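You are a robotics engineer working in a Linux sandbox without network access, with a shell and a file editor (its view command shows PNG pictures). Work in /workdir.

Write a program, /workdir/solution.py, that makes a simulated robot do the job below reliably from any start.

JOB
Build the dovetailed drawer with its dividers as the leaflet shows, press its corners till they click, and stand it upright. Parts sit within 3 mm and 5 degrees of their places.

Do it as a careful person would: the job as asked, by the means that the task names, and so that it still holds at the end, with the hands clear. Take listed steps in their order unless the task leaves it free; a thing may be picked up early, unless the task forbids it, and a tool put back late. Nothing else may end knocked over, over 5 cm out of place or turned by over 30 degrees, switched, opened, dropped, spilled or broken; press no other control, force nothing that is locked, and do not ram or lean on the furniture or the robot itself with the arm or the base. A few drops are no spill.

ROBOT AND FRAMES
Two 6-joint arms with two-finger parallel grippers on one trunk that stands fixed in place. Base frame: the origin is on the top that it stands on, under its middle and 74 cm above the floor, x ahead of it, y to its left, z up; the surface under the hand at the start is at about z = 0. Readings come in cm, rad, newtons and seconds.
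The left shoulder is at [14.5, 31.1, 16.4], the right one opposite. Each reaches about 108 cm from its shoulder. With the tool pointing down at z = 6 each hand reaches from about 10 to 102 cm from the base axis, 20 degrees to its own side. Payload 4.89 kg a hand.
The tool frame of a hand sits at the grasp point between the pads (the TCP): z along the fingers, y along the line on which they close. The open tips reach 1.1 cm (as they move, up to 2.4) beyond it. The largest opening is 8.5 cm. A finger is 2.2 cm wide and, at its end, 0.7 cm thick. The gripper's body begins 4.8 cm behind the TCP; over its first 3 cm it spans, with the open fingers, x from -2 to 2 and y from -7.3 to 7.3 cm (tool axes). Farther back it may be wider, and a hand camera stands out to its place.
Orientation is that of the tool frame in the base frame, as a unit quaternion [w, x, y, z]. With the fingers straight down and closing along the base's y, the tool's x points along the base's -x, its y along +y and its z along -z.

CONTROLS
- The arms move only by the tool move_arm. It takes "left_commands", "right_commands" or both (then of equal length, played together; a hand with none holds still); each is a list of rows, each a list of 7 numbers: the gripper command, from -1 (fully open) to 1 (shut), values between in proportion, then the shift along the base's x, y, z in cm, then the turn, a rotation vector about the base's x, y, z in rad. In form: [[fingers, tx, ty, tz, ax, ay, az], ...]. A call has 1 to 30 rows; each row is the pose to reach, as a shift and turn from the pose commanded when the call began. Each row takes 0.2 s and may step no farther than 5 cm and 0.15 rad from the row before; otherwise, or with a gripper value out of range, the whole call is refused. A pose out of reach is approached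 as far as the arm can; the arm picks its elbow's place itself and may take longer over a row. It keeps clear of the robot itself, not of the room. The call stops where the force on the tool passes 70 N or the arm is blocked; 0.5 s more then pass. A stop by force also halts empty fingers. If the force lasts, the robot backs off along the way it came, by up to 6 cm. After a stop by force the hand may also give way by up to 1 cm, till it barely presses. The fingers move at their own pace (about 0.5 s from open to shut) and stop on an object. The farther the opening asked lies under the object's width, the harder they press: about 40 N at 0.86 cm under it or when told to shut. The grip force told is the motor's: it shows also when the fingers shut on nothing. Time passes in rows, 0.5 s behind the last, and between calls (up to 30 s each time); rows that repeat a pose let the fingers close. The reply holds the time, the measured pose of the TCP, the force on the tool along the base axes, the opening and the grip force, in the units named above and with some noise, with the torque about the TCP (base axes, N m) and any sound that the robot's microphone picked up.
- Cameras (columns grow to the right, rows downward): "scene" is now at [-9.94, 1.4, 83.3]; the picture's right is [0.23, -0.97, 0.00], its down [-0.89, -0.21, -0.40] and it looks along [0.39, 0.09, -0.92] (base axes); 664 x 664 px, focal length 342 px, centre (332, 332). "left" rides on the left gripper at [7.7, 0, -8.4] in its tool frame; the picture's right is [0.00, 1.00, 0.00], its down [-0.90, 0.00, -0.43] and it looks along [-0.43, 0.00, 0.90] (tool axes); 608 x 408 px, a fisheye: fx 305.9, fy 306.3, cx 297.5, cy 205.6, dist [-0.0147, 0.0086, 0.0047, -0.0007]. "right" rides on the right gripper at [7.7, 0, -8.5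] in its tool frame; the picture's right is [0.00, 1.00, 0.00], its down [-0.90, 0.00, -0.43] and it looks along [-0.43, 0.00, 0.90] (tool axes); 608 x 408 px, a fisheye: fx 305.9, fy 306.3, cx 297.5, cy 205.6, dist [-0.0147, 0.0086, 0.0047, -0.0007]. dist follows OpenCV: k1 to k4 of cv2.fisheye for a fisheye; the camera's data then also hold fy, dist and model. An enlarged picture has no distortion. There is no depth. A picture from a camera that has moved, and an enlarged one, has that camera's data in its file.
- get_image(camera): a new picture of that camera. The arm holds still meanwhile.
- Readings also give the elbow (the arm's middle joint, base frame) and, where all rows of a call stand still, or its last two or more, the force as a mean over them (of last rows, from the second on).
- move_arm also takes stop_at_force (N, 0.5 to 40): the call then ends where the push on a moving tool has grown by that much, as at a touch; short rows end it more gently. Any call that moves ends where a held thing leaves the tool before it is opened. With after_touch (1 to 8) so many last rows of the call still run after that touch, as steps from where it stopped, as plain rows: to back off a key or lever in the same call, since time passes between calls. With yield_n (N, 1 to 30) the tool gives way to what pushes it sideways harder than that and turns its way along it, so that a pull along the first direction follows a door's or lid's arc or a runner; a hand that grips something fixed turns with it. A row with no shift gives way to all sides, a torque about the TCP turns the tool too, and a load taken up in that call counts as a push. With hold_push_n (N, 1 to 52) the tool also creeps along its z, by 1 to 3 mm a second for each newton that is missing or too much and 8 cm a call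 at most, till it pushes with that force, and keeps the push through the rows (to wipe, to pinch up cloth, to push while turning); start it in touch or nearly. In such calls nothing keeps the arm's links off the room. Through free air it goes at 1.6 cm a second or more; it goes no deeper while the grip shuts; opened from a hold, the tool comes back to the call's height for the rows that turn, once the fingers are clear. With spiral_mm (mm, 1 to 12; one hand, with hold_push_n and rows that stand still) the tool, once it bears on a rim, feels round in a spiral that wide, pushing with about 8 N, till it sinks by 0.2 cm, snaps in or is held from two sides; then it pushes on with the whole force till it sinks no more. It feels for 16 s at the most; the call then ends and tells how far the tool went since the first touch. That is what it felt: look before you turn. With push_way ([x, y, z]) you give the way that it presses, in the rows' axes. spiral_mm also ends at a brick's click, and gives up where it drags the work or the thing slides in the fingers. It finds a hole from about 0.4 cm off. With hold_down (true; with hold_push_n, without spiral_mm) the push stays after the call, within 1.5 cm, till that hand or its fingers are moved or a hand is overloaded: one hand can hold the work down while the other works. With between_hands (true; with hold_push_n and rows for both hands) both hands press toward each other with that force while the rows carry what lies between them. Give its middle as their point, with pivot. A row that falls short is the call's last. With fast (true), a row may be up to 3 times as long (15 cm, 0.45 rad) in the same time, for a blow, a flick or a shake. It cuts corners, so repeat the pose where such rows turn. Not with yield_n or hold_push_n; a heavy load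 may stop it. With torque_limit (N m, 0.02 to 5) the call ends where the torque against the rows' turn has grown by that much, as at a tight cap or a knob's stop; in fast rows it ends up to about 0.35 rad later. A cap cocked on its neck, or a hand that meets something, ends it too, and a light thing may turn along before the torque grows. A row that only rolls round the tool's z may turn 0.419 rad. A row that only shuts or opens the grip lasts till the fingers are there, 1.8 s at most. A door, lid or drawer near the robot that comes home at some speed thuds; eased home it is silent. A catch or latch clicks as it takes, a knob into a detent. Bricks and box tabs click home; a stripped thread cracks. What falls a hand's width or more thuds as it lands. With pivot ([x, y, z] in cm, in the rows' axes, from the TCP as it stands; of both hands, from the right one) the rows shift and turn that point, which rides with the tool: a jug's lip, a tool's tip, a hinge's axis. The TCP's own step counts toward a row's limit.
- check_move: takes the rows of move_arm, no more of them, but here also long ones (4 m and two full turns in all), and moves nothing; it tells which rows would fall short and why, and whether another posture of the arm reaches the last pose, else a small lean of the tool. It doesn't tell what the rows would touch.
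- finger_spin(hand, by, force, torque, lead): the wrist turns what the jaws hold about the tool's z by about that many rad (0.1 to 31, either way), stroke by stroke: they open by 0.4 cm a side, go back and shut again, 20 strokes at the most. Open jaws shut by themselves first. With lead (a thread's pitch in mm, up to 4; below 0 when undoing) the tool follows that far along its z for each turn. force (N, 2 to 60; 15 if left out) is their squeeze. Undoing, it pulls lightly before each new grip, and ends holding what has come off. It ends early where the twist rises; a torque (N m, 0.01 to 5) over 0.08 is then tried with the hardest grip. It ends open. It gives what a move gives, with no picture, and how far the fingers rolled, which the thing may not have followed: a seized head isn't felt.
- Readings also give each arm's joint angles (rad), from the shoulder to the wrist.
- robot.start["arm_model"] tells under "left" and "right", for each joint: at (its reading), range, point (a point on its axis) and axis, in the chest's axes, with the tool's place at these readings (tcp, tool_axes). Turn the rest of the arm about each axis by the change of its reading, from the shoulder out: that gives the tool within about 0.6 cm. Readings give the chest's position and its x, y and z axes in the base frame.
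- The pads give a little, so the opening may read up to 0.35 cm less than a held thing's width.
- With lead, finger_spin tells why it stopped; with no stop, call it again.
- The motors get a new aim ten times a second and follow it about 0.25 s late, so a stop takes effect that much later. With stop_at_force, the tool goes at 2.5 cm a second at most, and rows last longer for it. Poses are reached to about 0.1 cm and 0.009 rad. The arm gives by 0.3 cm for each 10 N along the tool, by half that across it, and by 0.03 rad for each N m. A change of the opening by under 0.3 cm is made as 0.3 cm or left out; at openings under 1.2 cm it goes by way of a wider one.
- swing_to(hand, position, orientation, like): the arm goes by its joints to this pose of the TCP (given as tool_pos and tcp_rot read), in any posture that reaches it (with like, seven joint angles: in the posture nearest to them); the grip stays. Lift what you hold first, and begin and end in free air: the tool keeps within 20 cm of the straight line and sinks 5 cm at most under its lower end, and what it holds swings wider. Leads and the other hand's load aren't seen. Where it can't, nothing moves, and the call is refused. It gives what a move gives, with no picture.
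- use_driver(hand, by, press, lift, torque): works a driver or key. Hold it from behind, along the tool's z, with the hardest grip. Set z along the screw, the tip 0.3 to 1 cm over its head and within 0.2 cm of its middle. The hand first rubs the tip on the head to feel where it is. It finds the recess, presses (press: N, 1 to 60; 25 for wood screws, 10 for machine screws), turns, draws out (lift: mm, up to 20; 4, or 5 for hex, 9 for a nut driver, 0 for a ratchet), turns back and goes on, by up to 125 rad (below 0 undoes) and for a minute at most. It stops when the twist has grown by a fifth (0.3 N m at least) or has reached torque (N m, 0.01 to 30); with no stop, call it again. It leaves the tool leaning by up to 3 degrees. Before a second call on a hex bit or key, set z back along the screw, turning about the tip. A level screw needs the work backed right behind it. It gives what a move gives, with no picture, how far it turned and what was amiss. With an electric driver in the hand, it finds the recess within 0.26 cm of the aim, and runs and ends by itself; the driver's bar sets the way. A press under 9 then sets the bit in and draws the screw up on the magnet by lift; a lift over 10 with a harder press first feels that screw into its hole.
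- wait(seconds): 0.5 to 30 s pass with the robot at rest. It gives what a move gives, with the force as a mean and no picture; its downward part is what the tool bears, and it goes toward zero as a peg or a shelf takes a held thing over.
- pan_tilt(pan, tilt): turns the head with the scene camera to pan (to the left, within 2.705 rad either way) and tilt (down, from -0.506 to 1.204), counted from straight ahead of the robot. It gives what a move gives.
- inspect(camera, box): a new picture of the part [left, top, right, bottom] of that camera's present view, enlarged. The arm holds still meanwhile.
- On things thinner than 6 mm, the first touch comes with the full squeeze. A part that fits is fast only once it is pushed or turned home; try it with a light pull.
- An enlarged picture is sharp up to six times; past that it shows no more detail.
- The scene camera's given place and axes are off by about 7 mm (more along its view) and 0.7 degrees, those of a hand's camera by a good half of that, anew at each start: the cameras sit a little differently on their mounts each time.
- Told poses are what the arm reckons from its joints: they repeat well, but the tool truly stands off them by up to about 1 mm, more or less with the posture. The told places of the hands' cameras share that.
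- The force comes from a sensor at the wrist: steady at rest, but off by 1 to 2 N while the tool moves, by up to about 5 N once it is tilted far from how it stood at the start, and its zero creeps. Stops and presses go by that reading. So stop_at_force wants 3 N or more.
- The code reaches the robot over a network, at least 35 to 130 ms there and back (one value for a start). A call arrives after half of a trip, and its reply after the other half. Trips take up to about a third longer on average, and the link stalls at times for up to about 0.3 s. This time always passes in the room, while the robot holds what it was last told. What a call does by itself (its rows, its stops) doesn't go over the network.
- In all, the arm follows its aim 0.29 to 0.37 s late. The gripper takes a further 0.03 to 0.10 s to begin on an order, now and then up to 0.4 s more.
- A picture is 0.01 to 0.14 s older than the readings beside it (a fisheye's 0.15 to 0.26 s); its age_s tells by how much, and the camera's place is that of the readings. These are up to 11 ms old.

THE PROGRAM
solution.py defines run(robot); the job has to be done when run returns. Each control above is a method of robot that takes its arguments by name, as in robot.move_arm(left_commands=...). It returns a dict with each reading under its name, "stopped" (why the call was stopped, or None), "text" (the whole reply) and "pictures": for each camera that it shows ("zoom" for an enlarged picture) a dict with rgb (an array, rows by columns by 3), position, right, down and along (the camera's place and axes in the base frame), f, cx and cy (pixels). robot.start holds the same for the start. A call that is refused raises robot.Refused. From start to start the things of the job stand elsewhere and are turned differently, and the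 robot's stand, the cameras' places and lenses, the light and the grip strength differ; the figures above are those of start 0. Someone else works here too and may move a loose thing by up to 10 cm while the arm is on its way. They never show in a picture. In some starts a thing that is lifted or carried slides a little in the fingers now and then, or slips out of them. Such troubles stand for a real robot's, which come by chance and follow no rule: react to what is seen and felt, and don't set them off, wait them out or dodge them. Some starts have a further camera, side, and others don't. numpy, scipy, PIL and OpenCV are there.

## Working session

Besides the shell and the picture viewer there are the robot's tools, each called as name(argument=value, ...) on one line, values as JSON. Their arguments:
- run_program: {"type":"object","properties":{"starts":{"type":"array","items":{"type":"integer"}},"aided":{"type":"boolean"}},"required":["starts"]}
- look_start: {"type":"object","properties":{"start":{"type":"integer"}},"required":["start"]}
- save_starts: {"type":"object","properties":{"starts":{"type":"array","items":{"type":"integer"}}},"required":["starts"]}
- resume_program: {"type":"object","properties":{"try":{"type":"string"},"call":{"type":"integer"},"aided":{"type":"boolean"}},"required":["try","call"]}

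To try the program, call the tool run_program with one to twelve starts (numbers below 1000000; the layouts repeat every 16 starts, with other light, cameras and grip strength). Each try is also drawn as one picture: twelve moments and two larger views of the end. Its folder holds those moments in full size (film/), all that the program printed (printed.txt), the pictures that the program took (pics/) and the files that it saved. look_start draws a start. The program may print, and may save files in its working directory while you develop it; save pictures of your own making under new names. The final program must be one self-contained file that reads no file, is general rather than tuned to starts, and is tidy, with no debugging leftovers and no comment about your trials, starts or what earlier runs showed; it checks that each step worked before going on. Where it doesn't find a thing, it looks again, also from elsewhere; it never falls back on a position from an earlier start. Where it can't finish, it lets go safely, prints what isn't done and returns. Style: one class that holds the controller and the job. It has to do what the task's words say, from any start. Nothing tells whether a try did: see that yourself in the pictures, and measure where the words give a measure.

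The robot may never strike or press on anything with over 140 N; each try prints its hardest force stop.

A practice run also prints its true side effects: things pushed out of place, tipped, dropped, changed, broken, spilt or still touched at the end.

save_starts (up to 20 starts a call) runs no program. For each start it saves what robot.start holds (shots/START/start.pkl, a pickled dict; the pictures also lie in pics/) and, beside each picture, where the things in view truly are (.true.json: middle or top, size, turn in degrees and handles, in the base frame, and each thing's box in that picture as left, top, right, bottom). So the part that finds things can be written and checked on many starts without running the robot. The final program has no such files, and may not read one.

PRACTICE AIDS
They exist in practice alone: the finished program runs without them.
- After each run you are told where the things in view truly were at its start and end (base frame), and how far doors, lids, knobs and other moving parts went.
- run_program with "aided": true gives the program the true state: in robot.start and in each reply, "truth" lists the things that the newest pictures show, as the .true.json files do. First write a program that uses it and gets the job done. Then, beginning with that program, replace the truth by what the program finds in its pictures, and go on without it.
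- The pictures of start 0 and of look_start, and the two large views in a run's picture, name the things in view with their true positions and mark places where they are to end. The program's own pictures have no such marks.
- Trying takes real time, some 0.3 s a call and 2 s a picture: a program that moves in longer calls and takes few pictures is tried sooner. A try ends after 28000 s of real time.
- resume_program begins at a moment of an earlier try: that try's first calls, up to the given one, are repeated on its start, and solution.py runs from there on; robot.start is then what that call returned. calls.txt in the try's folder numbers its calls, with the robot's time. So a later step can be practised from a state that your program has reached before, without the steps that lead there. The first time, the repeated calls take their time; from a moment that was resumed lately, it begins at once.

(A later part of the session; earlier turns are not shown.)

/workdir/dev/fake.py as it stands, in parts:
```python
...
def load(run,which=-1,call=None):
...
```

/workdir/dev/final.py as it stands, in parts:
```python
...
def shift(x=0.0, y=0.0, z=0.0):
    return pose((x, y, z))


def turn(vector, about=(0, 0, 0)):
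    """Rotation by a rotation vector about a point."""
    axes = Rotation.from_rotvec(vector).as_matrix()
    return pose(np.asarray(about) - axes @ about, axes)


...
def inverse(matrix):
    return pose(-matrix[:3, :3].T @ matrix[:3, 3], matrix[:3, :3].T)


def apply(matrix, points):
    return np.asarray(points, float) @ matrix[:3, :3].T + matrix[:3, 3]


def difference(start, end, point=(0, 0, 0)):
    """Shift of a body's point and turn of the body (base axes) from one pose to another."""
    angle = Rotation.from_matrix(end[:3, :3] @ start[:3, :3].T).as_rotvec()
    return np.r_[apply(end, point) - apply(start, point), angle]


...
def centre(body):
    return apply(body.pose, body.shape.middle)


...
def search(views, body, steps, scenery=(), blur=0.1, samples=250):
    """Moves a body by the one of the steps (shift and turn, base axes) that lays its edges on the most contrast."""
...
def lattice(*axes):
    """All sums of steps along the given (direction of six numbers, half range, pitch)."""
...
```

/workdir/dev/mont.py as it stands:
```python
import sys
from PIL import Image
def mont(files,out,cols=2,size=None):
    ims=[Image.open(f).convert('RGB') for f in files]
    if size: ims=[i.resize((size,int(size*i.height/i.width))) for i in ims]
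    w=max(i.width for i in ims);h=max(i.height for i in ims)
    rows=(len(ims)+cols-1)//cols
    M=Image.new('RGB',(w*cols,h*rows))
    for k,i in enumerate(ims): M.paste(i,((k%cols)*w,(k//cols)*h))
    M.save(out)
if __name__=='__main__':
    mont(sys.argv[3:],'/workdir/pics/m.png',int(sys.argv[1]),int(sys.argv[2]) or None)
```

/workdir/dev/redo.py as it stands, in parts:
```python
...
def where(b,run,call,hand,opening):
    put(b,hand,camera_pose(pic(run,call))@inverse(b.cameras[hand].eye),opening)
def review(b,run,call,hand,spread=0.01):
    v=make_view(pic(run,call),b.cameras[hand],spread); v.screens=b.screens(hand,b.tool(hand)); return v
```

```bash
cd /workdir && cat src/g_job.py; cat src/x_debug.py; sed -n 328,346p src/a_geo.py
```

```text
    # ------------------------------------------------------------ the job

    def tipping(self, standing, others):
        """How well the drawer can be laid on its underside from this pose, held by its back, and by which hand."""
        floor = as_balls(apply(standing, FOOTPRINT))
        spare = min([2.0, self.inside_mat(apply(standing, (0, -WIDTH / 2, 0)))[0] - 5, gap(floor, POLE).min() - 4]
                    + [clearance(floor, body).min() - 1 for body in others])
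        tools = [standing @ TIPPING_GRASP @ shift(z=-8)] + [standing @ spin(X, angle) @ TIPPING_GRASP for angle in (0, 45, 90)]
        tools.append(tools[-1] @ shift(z=-6))
        rooms = {hand: min(self.room(hand, tool, bodies, 3.5) for tool in tools) if spare > -1 else spare
                 for hand in HANDS for bodies in [others + self.fixtures(hand)]}
        hand = max(HANDS, key=lambda hand: min(rooms[hand], 2) - np.linalg.norm(self.arms[hand].base - tools[2][:3, 3]) / 100)
        return min(spare, rooms[hand]), hand

    def choose_site(self):
        """Picks the left side's pose on the mat, and the order of the walls, for the most room to build the drawer
        and tip it over; after each setback it asks for less."""
        side, walls = self.drawer, [self.parts[name] for name in WALLS]
        middle = min(block(range(10, 60), range(-40, 41), [0]), key=lambda place: -self.inside_mat(place)[0])
        level, rest, sites = Record(shape=side.shape, pose=shift(z=0.2)), self.things(side, *walls), [(-0.2, side.pose)]
        for yaw, dx, dy in itertools.product(range(-70, 71, 10), range(-8, 9, 2), range(-10, 11, 2)):
            site = slid(level, middle + (dx, dy, 0.7), yaw)
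            sites.append((0.003 * abs(yaw) + 0.03 * np.linalg.norm(apply(site, (0, -WIDTH / 2, 0)) - middle), site))
        slanted = {wall.name: [hold for hold in holds(wall) if hold.offset in (0, 3) and hold.tool[:3, 2] @ hold.up > -0.8]
                   for wall in walls}

        def gaps(site, first, second):
            laid, raised = (Record(shape=part.shape, pose=site) for part in (side, first))
            yield 2.0 if self.inside_mat(apply(site, side.shape.box)).min() > 0.5 else 0.0
            if len(self.setbacks) < 1:
                yield self.tipping(site, rest)[0]
            if len(self.setbacks) < 2:
                yield self.plan(second, site, rest + [laid, raised], slanted[second.name])[0]
                yield self.plan(first, site, rest + [laid, second], slanted[first.name])[0]

        choice = roomiest((cost + extra, gaps(site, *order), (site, order))
                          for cost, site in sites for extra, order in ((0, walls), (0.2, walls[::-1])))[1]
        if not choice:
            raise Trouble("there is no room on the mat to build the drawer")
        self.site, self.walls = choice[0], [wall.name for wall in choice[1]]

    def off_site(self):
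        return abs(corners(self.drawer) - apply(self.site, self.drawer.shape.box)).max() > 2

    def lay_down(self):
        """Brings the drawer, as far as it is built, to its site."""
        drawer = self.drawer
        if drawer.lost:
            self.find(drawer)
        if self.site is None:
            self.choose_site()
        if self.off_site():
            hand = self.fetch(drawer, self.site)
            self.travel(hand, shift(z=3.5) @ self.site @ inverse(drawer.grip))
            self.move(hand, shift(z=-0.3) @ self.site @ inverse(drawer.grip), 0.3, guard=5)
            self.release(hand, 8.5)
            drawer.pose, drawer.fallen = self.site, False
            self.spot(hand, drawer)
            if self.off_site():
                raise Trouble(f"the {drawer.name} is not where it was laid")

    def fit_in(self, name):
        """Brings a part over its seat while the other hand watches, and pushes it home."""
        part, drawer, clicks = self.parts.get(name), self.drawer, self.clicks
        if part is None:
            return
        if drawer.lost:
            self.find(drawer)
        if name in WALLS and len(self.setbacks) % 2:
            self.lay_down()
        hand = self.fetch(part, drawer.pose)
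        seated = drawer.pose @ part.seat
        ready, tool = shift(z=part.ready) @ seated, seated @ inverse(part.grip)
        self.travel(hand, shift(z=part.ready + 5) @ tool)
        if name == "front" or name == "back" and part.fallen:
            self.examine(hand, part)
        watched = self.vantage(OTHER[hand], apply(ready, part.keys), part.sights @ ready[:3, :3].T, (19, 23, 28, 34),
                               [part, drawer], [tool, shift(z=part.ready / 2) @ tool, tool @ shift(z=-6)])
        self.look(hand, part, watched, False)
        if np.linalg.norm(difference(tool, seated @ inverse(part.grip), -15 * Z)[:3]) > 2:
            raise Trouble(f"the {name} has slid in the fingers")
        self.align(hand, part, watched)
        self.sink(hand, part)
        self.press(hand, 8, clicks + (name in WALLS))
        if self.clicks == clicks:
            self.move(hand, self.tool(hand), 0.3)
            if not self.seated(hand, part, watched):
                raise Trouble(f"the {name} does not sit in its place")
        self.members.append((self.parts.pop(name).shape, part.seat))
        drawer.name, drawer.shape, drawer.sure = "drawer", union(self.members), 0.5
        drawer.handle = part.shape if name == "right side" else drawer.handle
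        self.release(hand, part.width + part.slack + 0.5 * (part.width > 1))

    def fit_walls(self):
        for name in self.walls:
            self.fit_in(name)

    def press_corners(self):
        """Presses each end of the right side, and through its wall the corner below, till all has clicked."""
        drawer = self.drawer
        if drawer.lost:
            self.find(drawer)
        for count, x in enumerate((8.2, -8.2) * 2):
            if count > 1 and self.clicks >= CLICKS:
                return
            options = []
            for hand, yaw in itertools.product(HANDS, range(0, 360, 45)):
                tool = pinch((x, HEIGHT / 2, WIDTH), yaw, 0, 0)
                goal, bodies = drawer.pose @ tool, self.fixtures(hand) + self.things(drawer)
                cost = np.linalg.norm(difference(self.aim[hand], goal) * [1, 1, 1, 9, 9, 9]) / 100 + yaw % 90 / 100
                options.append((cost + self.whim(hand, goal), self.gaps(hand, goal, 7 * Z, 8.5, bodies, [drawer]), (hand, tool)))
            choice = roomiest(options)[1]
            if not choice:
                raise Trouble("there is no room to press the corners")
            hand, tool = choice
            self.park(OTHER[hand])
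            self.fingers(hand, 8.5)
            self.travel(hand, shift(z=7) @ drawer.pose @ tool)
            self.spot(hand, drawer)
            self.touch(hand, drawer.pose @ tool)
            self.press(hand, 25, CLICKS, 0.4)
            self.move(hand, shift(z=5) @ drawer.pose @ tool, 0.5)

    def stand_upright(self):
        """Takes the drawer by its back and tips it over its lower edge, after carrying it clear if need be."""
        drawer = self.drawer
        if drawer.lost:
            self.find(drawer)
        if drawer.pose[2, 1] > 0.9:
            return
        if len(self.setbacks) % 2:
            self.lay_down()
        others = self.things(drawer)
        offset = max(block(range(-12, 13, 3), range(-12, 13, 3), [0]), key=lambda offset: min(
            self.tipping(pose(offset) @ drawer.pose, others)[0], 0.5) - 0.02 * np.linalg.norm(offset))
        spare, hand = self.tipping(pose(offset) @ drawer.pose, others)
        if spare < (-0.5 if self.setbacks else 0.1):
            raise Trouble("there is no room to tip the drawer over")
        self.park(OTHER[hand])
        self.fingers(hand, 3.5)
        self.travel(hand, drawer.pose @ TIPPING_GRASP @ shift(z=-8))
        self.spot(hand, drawer)
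        self.move(hand, drawer.pose @ TIPPING_GRASP @ shift(z=-4))
        if self.move(hand, drawer.pose @ TIPPING_GRASP, 0.4, guard=6):
            raise Trouble("the fingers did not get round the back")
        self.fingers(hand, 0)
        if abs(self.opening(hand) - BACK.thick) > 0.35:
            self.fingers(hand, 3.5)
            raise Trouble("the fingers did not get hold of the back")
        drawer.grip, drawer.width, drawer.origin = inverse(self.tool(hand)) @ drawer.pose, BACK.thick, drawer.pose
        self.held[hand] = drawer
        standing, lift, angle = pose(offset) @ drawer.pose, 0.1, 0
        if offset.any():
            self.move(hand, shift(z=1.2) @ self.aim[hand], 0.3)
            self.move(hand, pose(offset) @ self.aim[hand], 0.5, guard=15)
            self.move(hand, standing @ inverse(drawer.grip), 0.2, guard=8)
        while angle < 90:
            goal = shift(z=lift) @ standing @ spin(X, angle + 15) @ inverse(drawer.grip)
            if not self.move(hand, goal, 0.8, guard=12):
                angle += 15
            elif lift < 0.8:
                lift += 0.15
            else:
                raise Trouble("the drawer does not tip over")
        self.move(hand, shift(z=-lift - 0.1) @ self.aim[hand], 0.1, guard=6)
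        self.release(hand, 3.5)
        drawer.pose = standing @ spin(X, 90)
        self.check_drawer()

    def check_drawer(self):
        """Sees from above that the drawer, with all that is in it so far, stands as it should."""
        if not self.locate(self.drawer, self.overview(centre(self.drawer))):
            raise Trouble("the drawer does not stand as it should")

    def recover(self):
        """Backs the hands away from the work; a held part stays in the hand."""
        for hand, part in self.held.items():
            if part is self.drawer and len(self.members) > 1:
                self.move(hand, shift(z=-7) @ self.aim[hand], 0.3, guard=6)
                part.lost = part.fallen = True
                self.release(hand, 3.5)
            elif part:
                lowest = apply(part.pose, part.shape.points)[:, 2].min()
                top = apply(self.drawer.pose, self.drawer.shape.points)[:, 2].max() if part is not self.drawer else 0
                self.move(hand, shift(z=np.clip(min(top, part.ready + 20) + 3 - lowest, 0, part.ready + 3)) @ self.aim[hand], 0.5, guard=20)
            elif self.aim[hand][2, 3] < 25:
                self.back_off(hand)

    def let_go(self):
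        """Sets down what is still held near where it came from, and takes the hands away."""
        for hand, part in self.held.items():
            if part:
                self.park(OTHER[hand])
                ways = part.origin @ inverse(part.grip), pose((apply(part.origin, part.shape.middle) - centre(part)) * [1, 1, 0]) @ self.aim[hand]
                self.play(hand, self.route(hand, shift(z=6) @ ways[0]) or self.route(hand, ways[1]) or [])
                self.move(hand, shift(z=-0.3 - corners(part)[:, 2].min()) @ self.aim[hand], 0.3, guard=5)
                self.release(hand, part.width + part.slack)
        for hand in sorted(HANDS, key=lambda hand: -self.aim[hand][2, 3]):
            self.park(hand)

    def attempt(self, step, *arguments):
        """Runs a step; tells what went wrong, if anything did."""
        try:
            step(*arguments)
        except (Trouble, self.robot.Refused) as trouble:
            print(f"{self.now['clock']:.0f} s: {trouble}")
            return str(trouble)
        return None

    def persist(self, step, *arguments):
        """Tries a step till it works, the more differently the more often the same trouble comes; False if it does not."""
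        self.setbacks, self.mood = [], np.zeros_like(self.mood)
        while len(self.setbacks) < TRIES:
            trouble = self.attempt(step, *arguments)
            if trouble is None:
                return True
            self.mood = self.dice.normal(0, 0.05 + 0.15 * self.setbacks.count(trouble), self.mood.shape)
            self.setbacks.append(trouble)
            self.attempt(self.recover)
        return False

    def build(self):
        steps = [("find the parts", self.survey)]
        steps += [(f"calibrate the {hand} camera", self.calibrate, hand) for hand in HANDS[::-1]]
        steps += [("lay the left side on the mat", self.lay_down), ("fit the back and the front", self.fit_walls)]
        steps += [(f"fit the {name}", self.fit_in, name) for name in ("bottom", "right side")]
        steps += [("press the corners", self.press_corners), ("stand the drawer upright", self.stand_upright)]
        steps += [(f"fit the {name}", self.fit_in, name) for name in self.parts if "divider" in name]
        steps += [("check the drawer", self.check_drawer)]
        while steps and self.persist(*steps[0][1:]):
            steps.pop(0)
        undone = [step[0] for step in steps] + ["make the corners click"] * (self.clicks < CLICKS)
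        undone += ["take the hands away"] * (not self.persist(self.let_go))
        print("Not done: " + "; ".join(undone) if undone else "The drawer is built and stands upright.")


def run(robot):
    DrawerBuilder(robot).build()
import resource as _res, time as _time, pickle as _pickle, traceback as _tb, sys as _sys
np.set_printoptions(precision=2, suppress=True, linewidth=200)
_log = open('log.txt', 'w')
_S = Record(calls=0, pics=0, last=None, truth=[], depth=0, b=None)
def LOG(*a):
    print(f"[{_S.calls} t{_S.b.now['clock']:.0f} c{_time.process_time():.0f}]", *a, file=_log, flush=True)
class _Counter:
    def __init__(self, robot): self._r = robot
    def __getattr__(self, k):
        v = getattr(self._r, k)
        if k in ('start', 'Refused') or not callable(v): return v
        def call(**kw):
            _S.calls += 1
            r = v(**kw)
            if r.get('heard') or r.get('stopped'): LOG('   reply', r.get('heard'), '|', str(r.get('stopped'))[11:95])
            for line in str(r.get('text')).split('\n'):
                if 'leant' in line or 'struck' in line: LOG('   LEANT', line); print('LEANT', line)
            if r.get('truth'): _S.truth = r['truth']
            return r
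        return call
def _overlay(view, bodies, scenery=()):
    im = np.clip(view.image * float(np.clip(110 / view.image.mean(), 1, 2.5)), 0, 255).astype(np.uint8)
    cols = [(0, 255, 255), (255, 0, 255), (255, 255, 0), (0, 255, 0), (80, 120, 255), (255, 80, 80)]
    for i, b in enumerate(bodies):
        e = visible_edges(view, b, list(bodies) + list(scenery))
        for p, n, r in zip(e.pixels, e.normals, e.reach):
            t = np.array([-n[1], n[0]]) * r * 0.45
            cv2.line(im, tuple(((p - t) * 16).astype(int).tolist()), tuple(((p + t) * 16).astype(int).tolist()), cols[i % 6], 1, cv2.LINE_AA, 4)
    return im
def _save(tag, views, bodies, scenery=()):
    for k, v in enumerate(views):
        cv2.imwrite(f"d{_S.calls:04d}_{tag.replace(' ', '_')}_{k}.jpg", _overlay(v, bodies, scenery)[..., ::-1], [cv2.IMWRITE_JPEG_QUALITY, 88])
def _where(b):
    return f"{centre(b)} x{heading(b.pose[:3, 0]):.1f} y{heading(b.pose[:3, 1]):.1f} up{b.pose[2, :3]}"
_fit = fit
def fit(views, bodies, scenery=(), *a, **k):
    _S.last = views, bodies, scenery
    return _fit(views, bodies, scenery, *a, **k)
def _wrap(name, after=None, before=None):
    old = getattr(DrawerBuilder, name)
    def new(self, *a, **k):
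        r = None
        if before: before(self, *a, **k)
        try:
            r = old(self, *a, **k)
            return r
        finally:
            if after:
                try: after(self, r, *a, **k)
                except Exception: LOG('dbg', _tb.format_exc()[-300:])
    new.__name__ = name
    setattr(DrawerBuilder, name, new)
def _a_spot(self, r, hand, part, *a, **k):
    LOG(f"spot {hand} {part.name} {_where(part)} share {part.share:.2f} seen {part.seen}")
    _save('spot_' + part.name, *_S.last)
def _a_look(self, r, hand, part, watched, close):
    LOG(f"look {part.name} close {close} share {part.share:.2f}/{self.drawer.share:.2f} misfit {self.misfit(part).ravel()}")
    _save('look_' + part.name, *_S.last)
def _a_locate(self, r, part, views):
    LOG(f"locate {part.name} views {len(views)} {_where(part)} merit {part.merit:.2f} ok {r}")
    if views and (not r or len(views) == 1): _save('locate_' + part.name, views[-1:], self.group(part))
def _a_cal(self, r, hand):
    LOG(f"calibrate {hand} share {self.drawer.share:.2f} mount {difference(SAME, self.cameras[hand].pose) * [1, 1, 1, 57, 57, 57]} side {_where(self.drawer)}")
def _a_fetch(self, r, part, base):
    if r:
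        t = self.tool(r); p = base @ part.seat @ inverse(part.grip)
        LOG(f"fetched {part.name} by {r} width {self.opening(r):.2f} along {t[:3, 2]} place {p[:3, 3]} along {p[:3, 2]}")
def _a_vantage(self, r, hand, *a, **k):
    LOG(f"vantage {hand} {r} {self.tool(hand)[:3, 3]} along {self.tool(hand)[:3, 2]}")
def _a_site(self, r):
    LOG('site', None if self.site is None else _where(Record(pose=self.site, shape=self.drawer.shape)), 'same' if self.site is self.drawer.pose else '')
def _a_sink(self, r, hand, part):
    LOG('sunk', self.misfit(part).ravel(), 'force', self.force(hand))
def _a_press(self, r, hand, *a, **k):
    LOG('pressed', a, 'force', self.force(hand), 'clicks', self.clicks, 'z', f"{self.tool(hand)[2, 3]:.2f}", self.misfit(self.held[hand]).ravel() if self.held[hand] else '')
def _b_persist(self, step, *a):
    LOG('STEP', step.__name__, *a, 'rss', _res.getrusage(0).ru_maxrss // 1024)
    with open(f'state_{_S.calls:04d}.pkl', 'wb') as f:
        _pickle.dump(({k: v for k, v in vars(self).items() if k != 'robot'}, _S.done), f)
def _a_persist(self, r, step, *a):
    _S.done += 1
_wrap('spot', _a_spot); _wrap('look', _a_look); _wrap('locate', _a_locate); _wrap('calibrate', _a_cal)
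_wrap('fetch', _a_fetch); _wrap('vantage', _a_vantage); _wrap('choose_site', _a_site); _wrap('sink', _a_sink); _wrap('press', _a_press)
_wrap('persist', _a_persist, _b_persist)
_tinit = Trouble.__init__
def _trouble(self, *a):
    LOG('TROUBLE', *a, '<', ' < '.join(f.name for f in _tb.extract_stack()[::-1][1:9] if f.name != 'new'))
    _tinit(self, *a)
Trouble.__init__ = _trouble
def _a_pick_out(self, r, part, views):
    t = _S.truth['things'] if isinstance(_S.truth, dict) else _S.truth
    true = [(x['name'], x['centre'], x['yaw'], x['tilt']) for x in t or [] if part.name.split()[-1] in x['name'] and part.name.split()[-2:][0] in x['name']]
    LOG(f"pick_out {part.name} views {len(views)} {_where(part)} merit {part.merit:.2f} ok {not part.lost} TRUE {true}")
    _save('out_' + part.name, views, [part], self.things(part))
    with open(f'out_{_S.calls:04d}.pkl', 'wb') as f:
        for v in views: v.maps = {}
        _pickle.dump(({k: v for k, v in vars(self).items() if k != 'robot'}, part.name, [Record(**{**vars(v), 'image': np.float16(v.image), 'mask': np.uint8(v.mask)}) for v in views], true), f)
def _a_clasp(self, r, hand, part, hold):
    t = self.tool(hand)
    LOG(f"clasp {hand} {part.name} hold w{hold.width:.1f} o{hold.offset} lean {np.degrees(np.arccos(-hold.tool[:3, 2] @ hold.up)):.0f} at {t[:3, 3]} along {t[:3, 2]} opening {self.opening(hand):.2f} force {self.force(hand)}")
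def _b_gauge(self, hand, part, *a):
    _S.pose = part.pose
def _a_gauge(self, r, hand, part, views, far, beside=()):
    d = difference(_S.pose, part.pose, part.shape.middle)
    if not beside or far > 2: LOG(f"gauge {part.name} share {part.share:.2f} seen {part.seen} slid {np.linalg.norm(d[:3]):.2f} cm {np.degrees(np.linalg.norm(d[3:])):.1f} deg")
    if not beside: _save('gauge_' + part.name, views, [part])
_wrap('pick_out', _a_pick_out); _wrap('clasp', _a_clasp); _wrap('gauge', _a_gauge, _b_gauge)
def _a_examine(self, r, hand, part):
    LOG('examined', part.name); _save('examine_' + part.name, _S.last[0], [part])
def _a_drag(self, r, part):
    LOG('dragged', part.name, {h: self.aim[h][:3, 3] for h in HANDS})
_wrap('examine', _a_examine); _wrap('drag', _a_drag)
RESUME = None
def run(robot):
    _S.done = 0
    if RESUME:
        b = DrawerBuilder.__new__(DrawerBuilder)
        state, done = _pickle.load(open(RESUME, 'rb'))
        vars(b).update(state); b.robot = _Counter(robot); b.now = robot.start
        _S.calls = int(RESUME[-8:-4])
        names = dict(b.parts)
        skip, old = [done], DrawerBuilder.persist
        if done > 7: skip[0] -= sum(n not in b.parts for n in make_parts() if 'divider' in n)
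        def persist(self, *a):
            if skip[0]:
                skip[0] -= 1
                return True
            return old(self, *a)
        DrawerBuilder.persist = persist
        _S.done = done
    else:
        b = DrawerBuilder(_Counter(robot))
    _S.b = b
    b.build()
    LOG('END')
    if octave not in view.maps:
        smooth = cv2.GaussianBlur(view.image, (0, 0), 2 ** octave)
        dx, dy = (cv2.Sobel(smooth, cv2.CV_32F, *order) * (2 ** octave / 4) for order in ((1, 0), (0, 1)))
        xx, xy, yy = (np.einsum("ijk,ijk->ij", a, b) * view.mask for a, b in ((dx, dx), (dx, dy), (dy, dy)))
        angles = np.arange(12, dtype=np.float32)[:, None, None] * np.pi / 6
        aligned = np.sqrt(np.maximum(1.5 * (xx - yy) * np.cos(angles) + 3 * xy * np.sin(angles) - (xx + yy) / 2, 0))
        aligned /= aligned + 12
        view.maps[octave] = np.vstack(np.uint8(128.5 + 127 * (aligned - aligned.mean(0))))
    return view.maps[octave]


def search(views, body, steps, scenery=(), blur=0.1, samples=250):
    """Moves a body by the one of the steps (shift and turn, base axes) that lays its edges on the most contrast."""
    score, middle = np.zeros(len(steps)), centre(body)
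    turns = Rotation.from_rotvec(steps[:, 3:]).as_matrix()
    for view in views:
        edges = visible_edges(view, body, scenery)
        if len(edges.points) == 0:
            continue
```

```bash
cd /workdir && grep -n "right side" runs/047_start85/log.txt | head -30 | cut -c1-260; ls runs/047_start85 | grep right_side | head; python3 dev/mont.py 2 700 runs/047_start85/d0205_look_right_side_0.jpg runs/047_start85/d0205_look_right_side_1.jpg
```

```text
11:[17 t35 c11] locate right side views 5 [23.14 38.15  0.5 ] x13.1 y103.1 up[0. 0. 1.] merit 0.73 ok False
13:[20 t49 c12] locate right side views 1 [23.24 37.99  0.5 ] x13.1 y103.1 up[0. 0. 1.] merit 0.99 ok True
81:[187 t508 c66] STEP fit_in right side rss 278
82:[193 t525 c66] spot left right side [23.1  38.22  0.47] x13.0 y103.0 up[-0.  0.  1.] share 0.94 seen 105
83:[195 t528 c66] spot left right side [23.02 38.18  0.43] x13.0 y103.0 up[0. 0. 1.] share 0.96 seen 101
84:[197 t533 c66] clasp left right side hold w5.6 o0 lean 30 at [23.35 38.31  2.3 ] along [-0.49 -0.12 -0.86] opening 5.60 force [-0.92 -0.01  0.71]
85:[198 t536 c66] fetched right side by left width 5.63 along [-0.49 -0.14 -0.86] place [29.32  3.92 20.51] along [-0.49  0.09 -0.86]
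87:[205 t560 c69] TROUBLE the right side is not where it should be in the fingers < gauge < look < fit_in < attempt < persist
88:[205 t560 c69] gauge right side share 0.21 seen 253 slid 0.00 cm 0.0 deg
89:[205 t560 c69] look right side close False share 0.21/0.56 misfit [-0.03  0.02  6.37 -0.04 -0.01  6.42]
90:[207 t567 c69] fetched right side by left width 5.70 along [-0.5   0.09 -0.86] place [29.38  3.97 20.51] along [-0.5   0.09 -0.86]
92:[211 t574 c71] TROUBLE the right side is not where it should be in the fingers < gauge < look < fit_in < attempt < persist
93:[211 t574 c71] gauge right side share 0.21 seen 249 slid 0.00 cm 0.0 deg
94:[211 t574 c71] look right side close False share 0.21/0.55 misfit [-0.04  0.1   6.37 -0.05  0.06  6.43]
95:[213 t581 c71] fetched right side by left width 5.63 along [-0.5   0.09 -0.86] place [29.38  3.89 20.51] along [-0.5   0.09 -0.86]
97:[217 t588 c73] TROUBLE the right side is not where it should be in the fingers < gauge < look < fit_in < attempt < persist
98:[217 t588 c73] gauge right side share 0.23 seen 259 slid 0.00 cm 0.0 deg
99:[217 t588 c73] look right side close False share 0.23/0.54 misfit [-0.03  0.08  6.36 -0.02  0.08  6.43]
100:[219 t596 c73] fetched right side by left width 5.63 along [-0.5   0.09 -0.86] place [29.37  3.89 20.51] along [-0.5   0.1  -0.86]
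102:[223 t604 c75] TROUBLE the right side is not where it should be in the fingers < gauge < look < fit_in < attempt < persist
103:[223 t604 c75] gauge right side share 0.20 seen 255 slid 0.00 cm 0.0 deg
104:[223 t604 c75] look right side close False share 0.20/0.58 misfit [-0.05  0.14  6.37 -0.06  0.05  6.39]
105:[225 t613 c75] fetched right side by left width 5.63 along [-0.5   0.1  -0.86] place [29.39  3.88 20.51] along [-0.5   0.1  -0.86]
107:[229 t620 c77] TROUBLE the right side is not where it should be in the fingers < gauge < look < fit_in < attempt < persist
108:[229 t620 c77] gauge right side share 0.14 seen 306 slid 0.00 cm 0.0 deg
109:[229 t620 c77] look right side close False share 0.14/0.61 misfit [-0.02  0.1   6.37 -0.05 -0.01  6.39]
110:[231 t627 c77] fetched right side by left width 5.63 along [-0.5   0.1  -0.86] place [29.37  3.94 20.51] along [-0.5   0.09 -0.86]
112:[235 t635 c80] TROUBLE the right side is not where it should be in the fingers < gauge < look < fit_in < attempt < persist
113:[235 t635 c80] gauge right side share 0.25 seen 261 slid 0.00 cm 0.0 deg
114:[235 t635 c80] look right side close False share 0.25/0.58 misfit [-0.06  0.14  6.37 -0.07  0.09  6.39]
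d0017_locate_right_side_0.jpg
d0020_locate_right_side_0.jpg
d0193_spot_right_side_0.jpg
d0195_spot_right_side_0.jpg
d0205_look_right_side_0.jpg
d0205_look_right_side_1.jpg
d0211_look_right_side_0.jpg
d0211_look_right_side_1.jpg
d0217_look_right_side_0.jpg
d0217_look_right_side_1.jpg
```

View /workdir/pics/m.png

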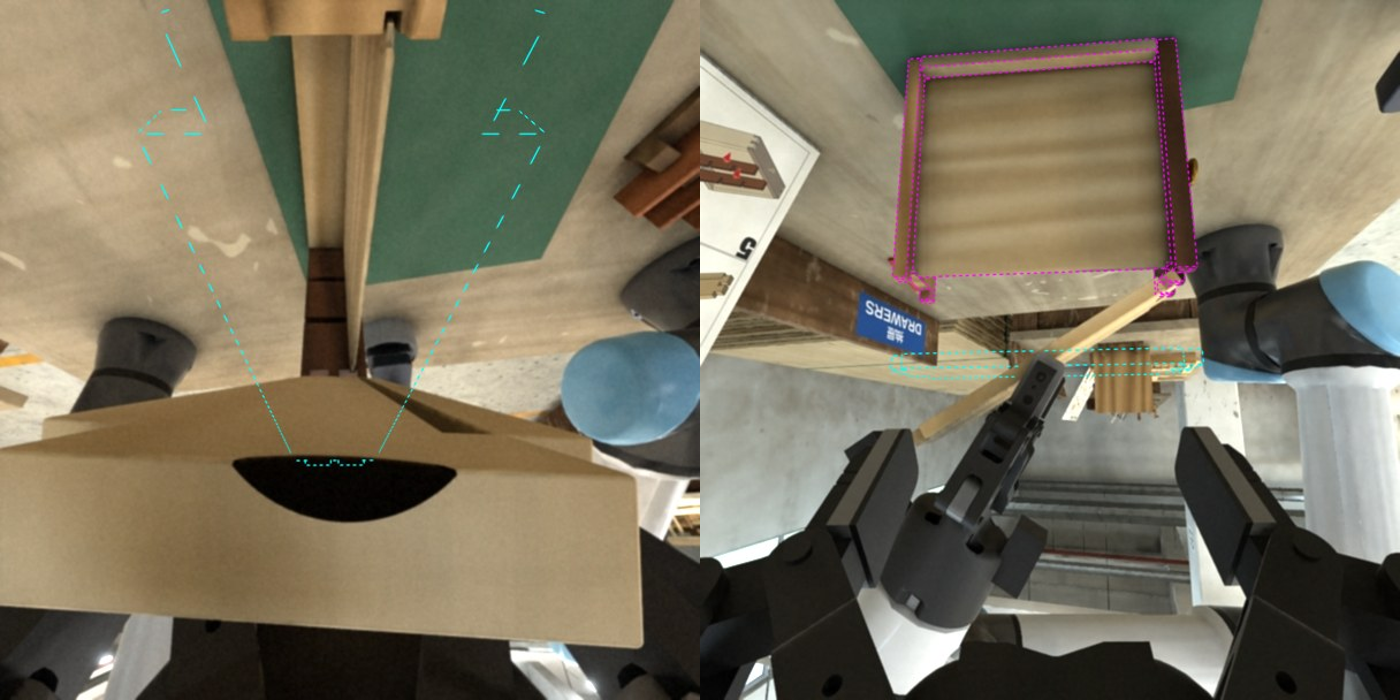

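```bash
cd /workdir && sed -n 195,212p runs/047_start85/calls.txt | cut -c1-260; cat dev/redo.py; cat dev/t15.py; cat dev/fake.py; ls runs/047_start85/pics | sed -n 1,400p | awk 'NR%1==0' | grep -E "^(19|20|21)" | head -40
```

```text
195 528.0 s inspect
196 531.1 s move_arm
197 533.0 s move_arm
198 535.9 s move_arm
199 542.7 s move_arm
200 549.1 s move_arm
201 552.5 s move_arm
202 553.8 s move_arm
203 559.5 s move_arm
204 559.6 s inspect
205 559.7 s inspect
206 561.9 s move_arm
207 566.8 s move_arm
208 568.2 s move_arm
209 573.9 s move_arm
210 574.0 s inspect
211 574.1 s inspect
212 576.3 s move_arm
from fake import *
import final
def pic(run,call):
    kinds=[l.split()[-1] for l in open(f'/workdir/runs/{run}/calls.txt')]
    k=sum(x=='inspect' for x in kinds[:call])-1
    f=sorted(glob.glob(f'/workdir/runs/{run}/pics/*_zoom.json'),key=lambda f:int(f.split('/')[-1].split('_')[0]))[k]
    d=json.load(open(f)); d['rgb']=np.array(Image.open(f[:-4]+'png').convert('RGB')); return d
def put(b,hand,tool,opening):
    b.aim[hand]=tool; b.now={**b.now,hand+'_tool_pos':tool[:3,3],hand+'_tcp_rot':np.roll(Rotation.from_matrix(tool[:3,:3]).as_quat(),1),hand+'_gripper_width':opening}
def where(b,run,call,hand,opening):
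    put(b,hand,camera_pose(pic(run,call))@inverse(b.cameras[hand].eye),opening)
def review(b,run,call,hand,spread=0.01):
    v=make_view(pic(run,call),b.cameras[hand],spread); v.screens=b.screens(hand,b.tool(hand)); return v
from redo import *
import re
ims=[]
for run,call,name in (('043_start64',132,'back'),('043_start64',189,'front'),('043_start68',146,'front'),('043_start76',164,'front')):
    st=max(int(f[-8:-4]) for f in glob.glob(f'/workdir/runs/{run}/state_*') if int(f[-8:-4])<call)
    hand=[re.search(r'by (\w+)',l)[1] for l in open(f'/workdir/runs/{run}/log.txt') if 'fetched' in l and int(l[1:].split()[0])<call][-1]
    b=load(run,call=st); p=b.parts[name]
    where(b,run,call-1,hand,5.6); where(b,run,call,OTHER[hand],8.5)
    vs=[review(b,run,call-1,hand,0.02),review(b,run,call,OTHER[hand],0.12)]
    p.pose=shift(z=6.4)@b.drawer.pose; p.grip=inverse(b.tool(hand))@p.pose; out=[]
    for twin in twins(p.shape)[::3]:
        probe = Record(shape=p.shape, pose=p.pose @ twin, doubt=slack_doubt(p.grip))
        unslide(vs, probe, b.tool(hand), b.things(p), 3.5)
        fit(vs, [probe], b.things(p)); out.append((round(probe.share,2),probe.seen))
        if twin is SAME or len(out)==1: ims.append(overlay(vs[1],[probe]))
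    print(run,name,out,[round(float(v.grain),1) for v in vs])
tile(ims,4,size=350)
from lab import *
import time
class Fake:
    Refused=KeyError
def load(run,which=-1,call=None):
    fs=sorted(glob.glob(f'/workdir/runs/{run}/state_*.pkl'))
    import final,sys
    sys.modules['solution']=final
    f=fs[which] if call is None else f'/workdir/runs/{run}/state_{call:04d}.pkl'
    state,done=pickle.load(open(f,'rb'))
    b=DrawerBuilder.__new__(DrawerBuilder); vars(b).update(state); b.robot=Fake()
    fresh=make_parts()
    for n,p in b.parts.items():
        if not hasattr(p,'slack'): p.slack,p.bite,p.fallen=fresh[n].slack,fresh[n].bite,False
    b.setbacks=[]; b.walls=getattr(b,"walls",WALLS); b.mood=np.zeros((2,3,4))
    for n,p in b.parts.items():
        p.ruddy=fresh[n].ruddy; p.handle=getattr(p,'handle',fresh[n].shape if n!='left side' or len(b.members)<5 else fresh['right side'].shape)
    def play(hand,path,guard=None):
        if path:
            b.aim[hand]=path[-1]; q=Rotation.from_matrix(path[-1][:3,:3]).as_quat()
            b.now={**b.now,hand+'_tool_pos':path[-1][:3,3],hand+'_tcp_rot':np.roll(q,1)}
            b.now[hand+'_gripper_width']=max((1-b.jaw[hand])*4.25,0)
            for h,p in b.held.items():
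                if p: p.pose=b.tool(h)@p.grip
            b.rows=getattr(b,'rows',0)+len(path)
    b.play=play
    return b
195_zoom.json
195_zoom.png
196_zoom.json
196_zoom.png
202_zoom.json
202_zoom.png
203_zoom.json
203_zoom.png
204_zoom.json
204_zoom.png
205_zoom.json
205_zoom.png
219_zoom.json
219_zoom.png
```

```bash
cd /workdir && cat dev/lab.py; cat > dev/t20.py <<'EOF'
from redo import *
run='047_start85'
b=load(run,call=187); p=b.parts['right side']; hand='left'
where(b,run,204,'left',5.6); where(b,run,205,'right',8.5)
vs=[review(b,run,204,'left',0.02),review(b,run,205,'right',0.12)]
p.pose=shift(z=6.4)@b.drawer.pose; p.grip=inverse(b.tool(hand))@p.pose
tool=b.tool(hand); x,y,z=tool[:3,:3].T
print(np.round(p.grip,2))
for ang in range(-60,61,4):
    pr=Record(shape=p.shape,pose=turn(y*np.radians(ang),apply(tool,1.6*Z))@p.pose)
    st=lattice((np.r_[x,0,0,0],3.5,0.25),(np.r_[z,0,0,0],3.5,0.25),(np.r_[np.cross(y, centre(pr) - tool[:3, 3]), y],0.025,0.025))
    out=[]
    for sub in (vs,vs[:1],vs[1:]):
        q=Record(**vars(pr)); s=search(sub,q,st,[b.drawer],0.3); out.append((round(s),np.round(difference(pr.pose,q.pose,p.shape.middle)[:3],1).tolist()))
    print(ang,out)
EOF
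cd dev && python3 t20.py
```

```text
import sys,glob,pickle,json
sys.path.insert(0,'/workdir/dev')
import numpy as np, cv2
from PIL import Image
from final import *
np.set_printoptions(precision=2,suppress=True,linewidth=170)
def survey(n):
    return pickle.load(open(glob.glob(f'/workdir/runs/03[89]_start{n}/survey.pkl')[0],'rb'))
def tile(ims,cols,out='/workdir/pics/m.png',size=None):
    if size: ims=[cv2.resize(i,(size,int(size*i.shape[0]/i.shape[1])),interpolation=cv2.INTER_AREA) for i in ims]
    h=max(i.shape[0] for i in ims);w=max(i.shape[1] for i in ims);rows=(len(ims)+cols-1)//cols
    M=np.zeros((rows*h,cols*w,3),np.uint8)
    for k,i in enumerate(ims): M[(k//cols)*h:(k//cols)*h+i.shape[0],(k%cols)*w:(k%cols)*w+i.shape[1]]=i
    Image.fromarray(M).save(out)
def overlay(view,bodies,scenery=(),k=1,gain=None):
    gain=gain or float(np.clip(110/view.image.mean(),1,2.5))
    im=np.clip(view.image*gain,0,255).astype(np.uint8)
    if k!=1: im=cv2.resize(im,None,fx=k,fy=k,interpolation=cv2.INTER_CUBIC)
    cols=[(0,255,255),(255,0,255),(255,255,0),(0,255,0),(80,120,255),(255,80,80)]
    for i,b in enumerate(bodies):
        e=visible_edges(view,b,list(bodies)+list(scenery))
        for p,n,r in zip(e.pixels,e.normals,e.reach):
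            t=np.array([-n[1],n[0]])*r*0.45
            a,c=((p-t+.5)*k-.5)*16,((p+t+.5)*k-.5)*16
            cv2.line(im,tuple(a.astype(int).tolist()),tuple(c.astype(int).tolist()),cols[i%6],1,cv2.LINE_AA,4)
    return im
[[ 0.86 -0.01 -0.51 10.24]
 [-0.   -1.    0.01  2.85]
 [-0.51 -0.   -0.86 17.53]
 [ 0.    0.    0.    1.  ]]
-60 [(83, [4.0, -0.8, -0.1]), (92, [4.0, -0.8, -0.1]), (25, [1.0, -0.2, -3.8])]
-56 [(68, [3.7, -0.7, 0.4]), (82, [3.8, -0.7, 0.3]), (50, [1.5, -0.3, -3.5])]
-52 [(74, [3.9, -0.7, 1.8]), (78, [2.6, -0.5, -2.4]), (59, [3.5, -0.7, 2.0])]
-48 [(136, [2.4, -0.5, 0.6]), (80, [2.4, -0.5, 0.1]), (105, [3.1, -0.6, 1.3])]
-44 [(203, [2.7, -0.5, 0.7]), (82, [1.4, -0.3, -4.6]), (161, [2.7, -0.5, 0.7])]
-40 [(204, [2.4, -0.5, 0.6]), (87, [1.1, -0.3, -4.4]), (198, [4.2, -0.8, 0.4])]
-36 [(262, [1.2, -0.2, 1.0]), (83, [0.6, -0.2, -4.4]), (261, [-0.2, 0.0, 1.6])]
-32 [(276, [0.8, -0.2, 0.4]), (67, [0.5, -0.1, -4.4]), (292, [-0.1, 0.0, 1.5])]
-28 [(260, [0.6, -0.1, 0.2]), (88, [0.2, -0.1, -3.9]), (299, [3.6, -0.7, -0.7])]
-24 [(319, [3.2, -0.6, -0.8]), (72, [1.2, -0.2, -0.7]), (294, [3.2, -0.6, -0.8])]
-20 [(346, [2.9, -0.6, -2.0]), (70, [0.5, -0.1, -3.7]), (327, [2.9, -0.6, -2.0])]
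-16 [(340, [4.1, -0.8, 0.7]), (82, [0.5, -0.1, -3.5]), (324, [2.2, -0.4, -1.9])]
-12 [(340, [1.1, -0.2, -2.7]), (117, [0.3, -0.1, -4.3]), (346, [-3.9, 0.8, -0.5])]
-8 [(392, [1.2, -0.2, -1.0]), (81, [-0.4, 0.1, -1.8]), (397, [-4.5, 0.9, -0.8])]
-4 [(484, [0.1, -0.0, -0.9]), (139, [-0.5, 0.1, -1.8]), (408, [0.5, -0.1, -3.2])]
0 [(503, [0.0, -0.0, -0.9]), (241, [-1.3, 0.3, 3.1]), (501, [2.6, -0.5, -2.4])]
4 [(497, [1.0, -0.2, -2.6]), (207, [-1.9, 0.4, 3.2]), (542, [1.3, -0.3, -2.6])]
8 [(422, [2.2, -0.4, -1.3]), (219, [-1.5, 0.3, 4.4]), (460, [-0.1, 0.0, -2.8])]
12 [(482, [0.1, -0.0, -1.2]), (171, [1.0, -0.2, 2.6]), (465, [0.1, -0.0, -1.2])]
16 [(467, [2.5, -0.5, -2.6]), (265, [-1.1, 0.2, 2.4]), (412, [-1.3, 0.2, -1.8])]
20 [(505, [1.4, -0.3, -1.1]), (291, [-3.5, 0.7, 0.9]), (433, [0.9, -0.2, -1.4])]
24 [(411, [1.3, -0.3, -1.1]), (0, [-1.3, 0.3, 4.8]), (411, [1.3, -0.3, -1.1])]
28 [(911, [0.7, -0.1, 0.2]), (454, [0.7, -0.1, 0.2]), (472, [0.6, -0.1, -0.0])]
32 [(1006, [-0.2, 0.0, -0.4]), (472, [-3.0, 0.6, -2.3]), (554, [0.1, -0.0, -0.3])]
36 [(757, [0.3, -0.1, 0.1]), (439, [-3.0, 0.6, -2.3]), (446, [0.4, -0.1, 0.3])]
40 [(479, [-0.1, 0.0, 0.9]), (154, [2.8, -0.5, 2.1]), (371, [-0.3, 0.1, 1.0])]
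44 [(413, [2.0, -0.4, 2.6]), (126, [-2.8, 0.5, -2.4]), (338, [1.5, -0.3, 2.6])]
48 [(388, [1.2, -0.2, 3.1]), (79, [1.3, -0.2, 3.3]), (326, [1.2, -0.2, 2.7])]
52 [(274, [0.0, 0.0, 3.5]), (83, [-3.0, 0.6, -2.3]), (226, [0.0, 0.0, 3.5])]
56 [(224, [-3.7, 0.7, -1.0]), (88, [-3.2, 0.6, -2.1]), (190, [-0.1, 0.0, 3.8])]
60 [(168, [-4.1, 0.8, -0.7]), (121, [1.2, -0.3, -4.8]), (205, [-0.1, 0.0, 3.8])]
```

```bash
cd /workdir && for d in runs/047_*; do echo "== $d"; grep -E "clasp|gauge" $d/log.txt | awk '/clasp/{c=$0} /gauge/{ if ($(NF-3)+0>0.5 || $(NF-1)+0>2) {print substr(c,1,110); print "    " $0}}' | head -20; done; grep -h "clasp.*right side" runs/047_*/log.txt | cut -c1-170; cat runs/047_start85/printed.txt | head -40
```

```text
== runs/047_start80
== runs/047_start81
== runs/047_start82
== runs/047_start83
== runs/047_start84
== runs/047_start85
[76 t235 c40] clasp left back hold w5.6 o5 lean 45 at [31.67 25.09  2.29] along [-0.71  0.05 -0.71] opening 5.
    [82 t255 c42] gauge back share 0.66 seen 220 slid 0.19 cm 2.1 deg
== runs/047_start86
== runs/047_start87
[94 t237 c36] clasp left front hold w5.6 o0 lean 30 at [26.31 19.39  2.38] along [-0.5   0.01 -0.86] opening 5
    [103 t263 c40] gauge front share 0.75 seen 235 slid 0.54 cm 0.3 deg
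[430 t1019 c115] clasp right second short divider hold w0.6 o0 lean 30 at [ 20.04 -29.82   5.71] along [-0.5  
    [437 t1038 c119] gauge second short divider share 0.68 seen 260 slid 0.09 cm 6.4 deg
== runs/047_start88
[149 t396 c55] clasp right bottom hold w0.4 o0 lean 0 at [ 43.67 -47.13  18.1 ] along [-0.01 -0.   -1.  ] open
    [185 t497 c68] gauge bottom share 0.84 seen 132 slid 0.75 cm 2.2 deg
== runs/047_start89
[400 t927 c110] clasp right second short divider hold w0.6 o0 lean 30 at [ 21.11 -25.91   5.74] along [-0.51 -
    [406 t947 c115] gauge second short divider share 0.66 seen 254 slid 0.54 cm 2.3 deg
== runs/047_start90
[172 t453 c54] clasp left bottom hold w0.4 o0 lean 0 at [ 53.38 -11.96  18.14] along [-0.02 -0.01 -1.  ] openi
    [194 t509 c60] gauge bottom share 0.84 seen 118 slid 0.39 cm 4.4 deg
[172 t453 c54] clasp left bottom hold w0.4 o0 lean 0 at [ 53.38 -11.96  18.14] along [-0.02 -0.01 -1.  ] openi
    [204 t548 c63] gauge bottom share 0.85 seen 183 slid 0.43 cm 4.1 deg
== runs/047_start91
[185 t455 c51] clasp left right side hold w5.6 o0 lean 30 at [26.03 56.85  2.36] along [-0.38  0.33 -0.86] opening 5.60 force [ 1.64  0.32 -0.24]
[174 t452 c50] clasp left right side hold w5.6 o0 lean 15 at [29.9  46.43  2.29] along [-0.24  0.06 -0.97] opening 5.59 force [0.29 0.19 0.16]
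[178 t437 c53] clasp left right side hold w5.6 o0 lean 0 at [28.64 60.63  2.19] along [-0. -0. -1.] opening 5.62 force [-1.25 -0.93  2.99]
[176 t455 c49] clasp left right side hold w5.6 o0 lean 0 at [37.01 46.81  2.19] along [ 0. -0. -1.] opening 5.63 force [-1.22  0.39  3.11]
[184 t470 c50] clasp left right side hold w5.6 o0 lean 0 at [37.09 46.82  2.1 ] along [ 0.  0. -1.] opening 5.60 force [-1.15  0.63  0.87]
[177 t448 c52] clasp left right side hold w5.6 o0 lean 15 at [26.09 55.16  2.33] along [-0.22 -0.14 -0.97] opening 5.60 force [-0.18  0.27  1.36]
[197 t533 c66] clasp left right side hold w5.6 o0 lean 30 at [23.35 38.31  2.3 ] along [-0.49 -0.12 -0.86] opening 5.60 force [-0.92 -0.01  0.71]
[174 t420 c53] clasp left right side hold w5.6 o0 lean 0 at [45.71 49.68  2.07] along [ 0.01 -0.   -1.  ] opening 5.59 force [0.05 0.2  0.43]
[169 t418 c50] clasp left right side hold w5.6 o0 lean 0 at [36.41 51.56  2.17] along [-0. -0. -1.] opening 5.61 force [-0.28 -0.48  1.51]
[186 t463 c57] clasp left right side hold w5.6 o0 lean 0 at [37.87 31.41  2.17] along [-0. -0. -1.] opening 5.61 force [-0.81 -0.43  2.5 ]
[197 t529 c69] clasp left right side hold w5.6 o0 lean 15 at [25.98 30.3   2.4 ] along [-0.26  0.03 -0.97] opening 5.60 force [-0.72 -1.16  1.22]
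[194 t487 c67] clasp left right side hold w5.6 o0 lean 0 at [37.95 52.8   2.18] along [ 0.  0. -1.] opening 5.61 force [-0.54 -0.39  2.93]
[238 t632 c66] clasp left right side hold w5.6 o0 lean 0 at [24.76 70.81  2.19] along [ 0.  0. -1.] opening 5.59 force [-0.53 -1.01  2.21]
[169 t438 c52] clasp left right side hold w5.6 o0 lean 15 at [27.33 59.28  2.35] along [ 0.01 -0.25 -0.97] opening 5.64 force [-0.97  0.38  3.1 ]
312 s: the front slipped out of the fingers
560 s: the right side is not where it should be in the fingers
574 s: the right side is not where it should be in the fingers
588 s: the right side is not where it should be in the fingers
604 s: the right side is not where it should be in the fingers
620 s: the right side is not where it should be in the fingers
635 s: the right side is not where it should be in the fingers
649 s: the right side is not where it should be in the fingers
664 s: the right side is not where it should be in the fingers
685 s: the right side is not where it should be in the fingers
707 s: the right side is not where it should be in the fingers
722 s: the right side is not where it should be in the fingers
737 s: the right side is not where it should be in the fingers
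Not done: fit the right side; press the corners; stand the drawer upright; fit the first long divider; fit the second long divider; fit the first short divider; fit the second short divider; check the drawer; make the corners click
```

```bash
cd /workdir && grep -n -B3 -A3 LEANT runs/047_start88/log.txt | cut -c1-240 | head -50; grep -n -B3 -A3 LEANT runs/047_start87/log.txt | cut -c1-240 | head -30
```

```text
110-[277 t698 c80] clasp right first long divider hold w0.6 o1.5 lean 15 at [ 25.95 -32.16   5.76] along [-0.26  0.01 -0.97] opening 0.59 force [ 0.18 -0.6   0.66]
111-[278 t701 c80] fetched first long divider by right width 0.59 along [-0.26  0.02 -0.97] place [33.97 -9.1   6.4 ] along [-0.22 -0.14 -0.97]
112-[282 t715 c82]    reply None | row 24 (left hand): the arm was blocked (forearm on something outside); the commande
113:[282 t715 c82]    LEANT the left forearm leant on something, up to 61 N
114-[282 t722 c82] TROUBLE the left arm did not get through (stopped in row 24 (left hand): the arm was blocked (forearm on something outside); the commanded pose is now the measured one) < play < vantage < fit_in < attempt < persist < buil
115-[282 t722 c82] vantage left None [24.73 -3.89  9.52] along [ 0.64 -0.69 -0.33]
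116-[286 t738 c83] fetched first long divider by right width 0.59 along [-0.21 -0.14 -0.97] place [33.97 -9.1   6.4 ] along [-0.22 -0.14 -0.97]
117-[289 t748 c85]    reply None | row 22 (left hand): the arm was blocked (forearm on something outside); the commande
118:[289 t748 c85]    LEANT the left forearm leant on something, up to 51 N
119-[289 t754 c85] TROUBLE the left arm did not get through (stopped in row 22 (left hand): the arm was blocked (forearm on something outside); the commanded pose is now the measured one) < play < vantage < fit_in < attempt < persist < buil
120-[289 t754 c85] vantage left None [24.64 -3.79  9.25] along [ 0.63 -0.69 -0.34]
121-[294 t775 c86] fetched first long divider by right width 0.59 along [-0.21 -0.14 -0.97] place [33.97 -9.1   6.4 ] along [-0.22 -0.14 -0.97]
122-[297 t785 c87]    reply None | row 28 (left hand): the arm was blocked (forearm on something outside); the commande
123:[297 t785 c87]    LEANT the left forearm leant on something, up to 32 N
124-[297 t792 c87] TROUBLE the left arm did not get through (stopped in row 28 (left hand): the arm was blocked (forearm on something outside); the commanded pose is now the measured one) < play < vantage < fit_in < attempt < persist < buil
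125-[297 t792 c87] vantage left None [24.75 -3.82  9.32] along [ 0.63 -0.7  -0.34]
126-[301 t808 c88] fetched first long divider by right width 0.59 along [-0.21 -0.14 -0.97] place [33.97 -9.1   6.4 ] along [-0.22 -0.14 -0.97]
173-[426 t1012 c115] spot right second short divider [ 19.5  -29.77   2.9 ] x4.6 y94.6 up[ 0. -0.  1.] share 0.58 seen 137
174-[428 t1015 c115] spot right second short divider [ 19.53 -29.78   2.9 ] x4.5 y94.5 up[ 0. -0.  1.] share 0.57 seen 115
175-[430 t1019 c115] clasp right second short divider hold w0.6 o0 lean 30 at [ 20.04 -29.82   5.71] along [-0.5  -0.04 -0.87] opening 0.60 force [-1.48 -1.08  1.47]
176:[431 t1019 c115]    LEANT the right upper arm leant on something, up to 7 N
177-[431 t1022 c115] fetched second short divider by right width 0.60 along [-0.48 -0.04 -0.87] place [31.45 -3.57  6.38] along [ 0.08  0.49 -0.87]
178:[432 t1022 c115]    LEANT the right upper arm leant on something, up to 7 N
179-[435 t1038 c117] vantage left True [22.35  4.41 13.03] along [ 0.71 -0.49 -0.51]
180-[437 t1038 c119] gauge second short divider share 0.68 seen 260 slid 0.09 cm 6.4 deg
181-[437 t1038 c119] look second short divider close False share 0.68/0.58 misfit [-0.03 -0.46  8.62  0.1  -0.37 10.59]
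```

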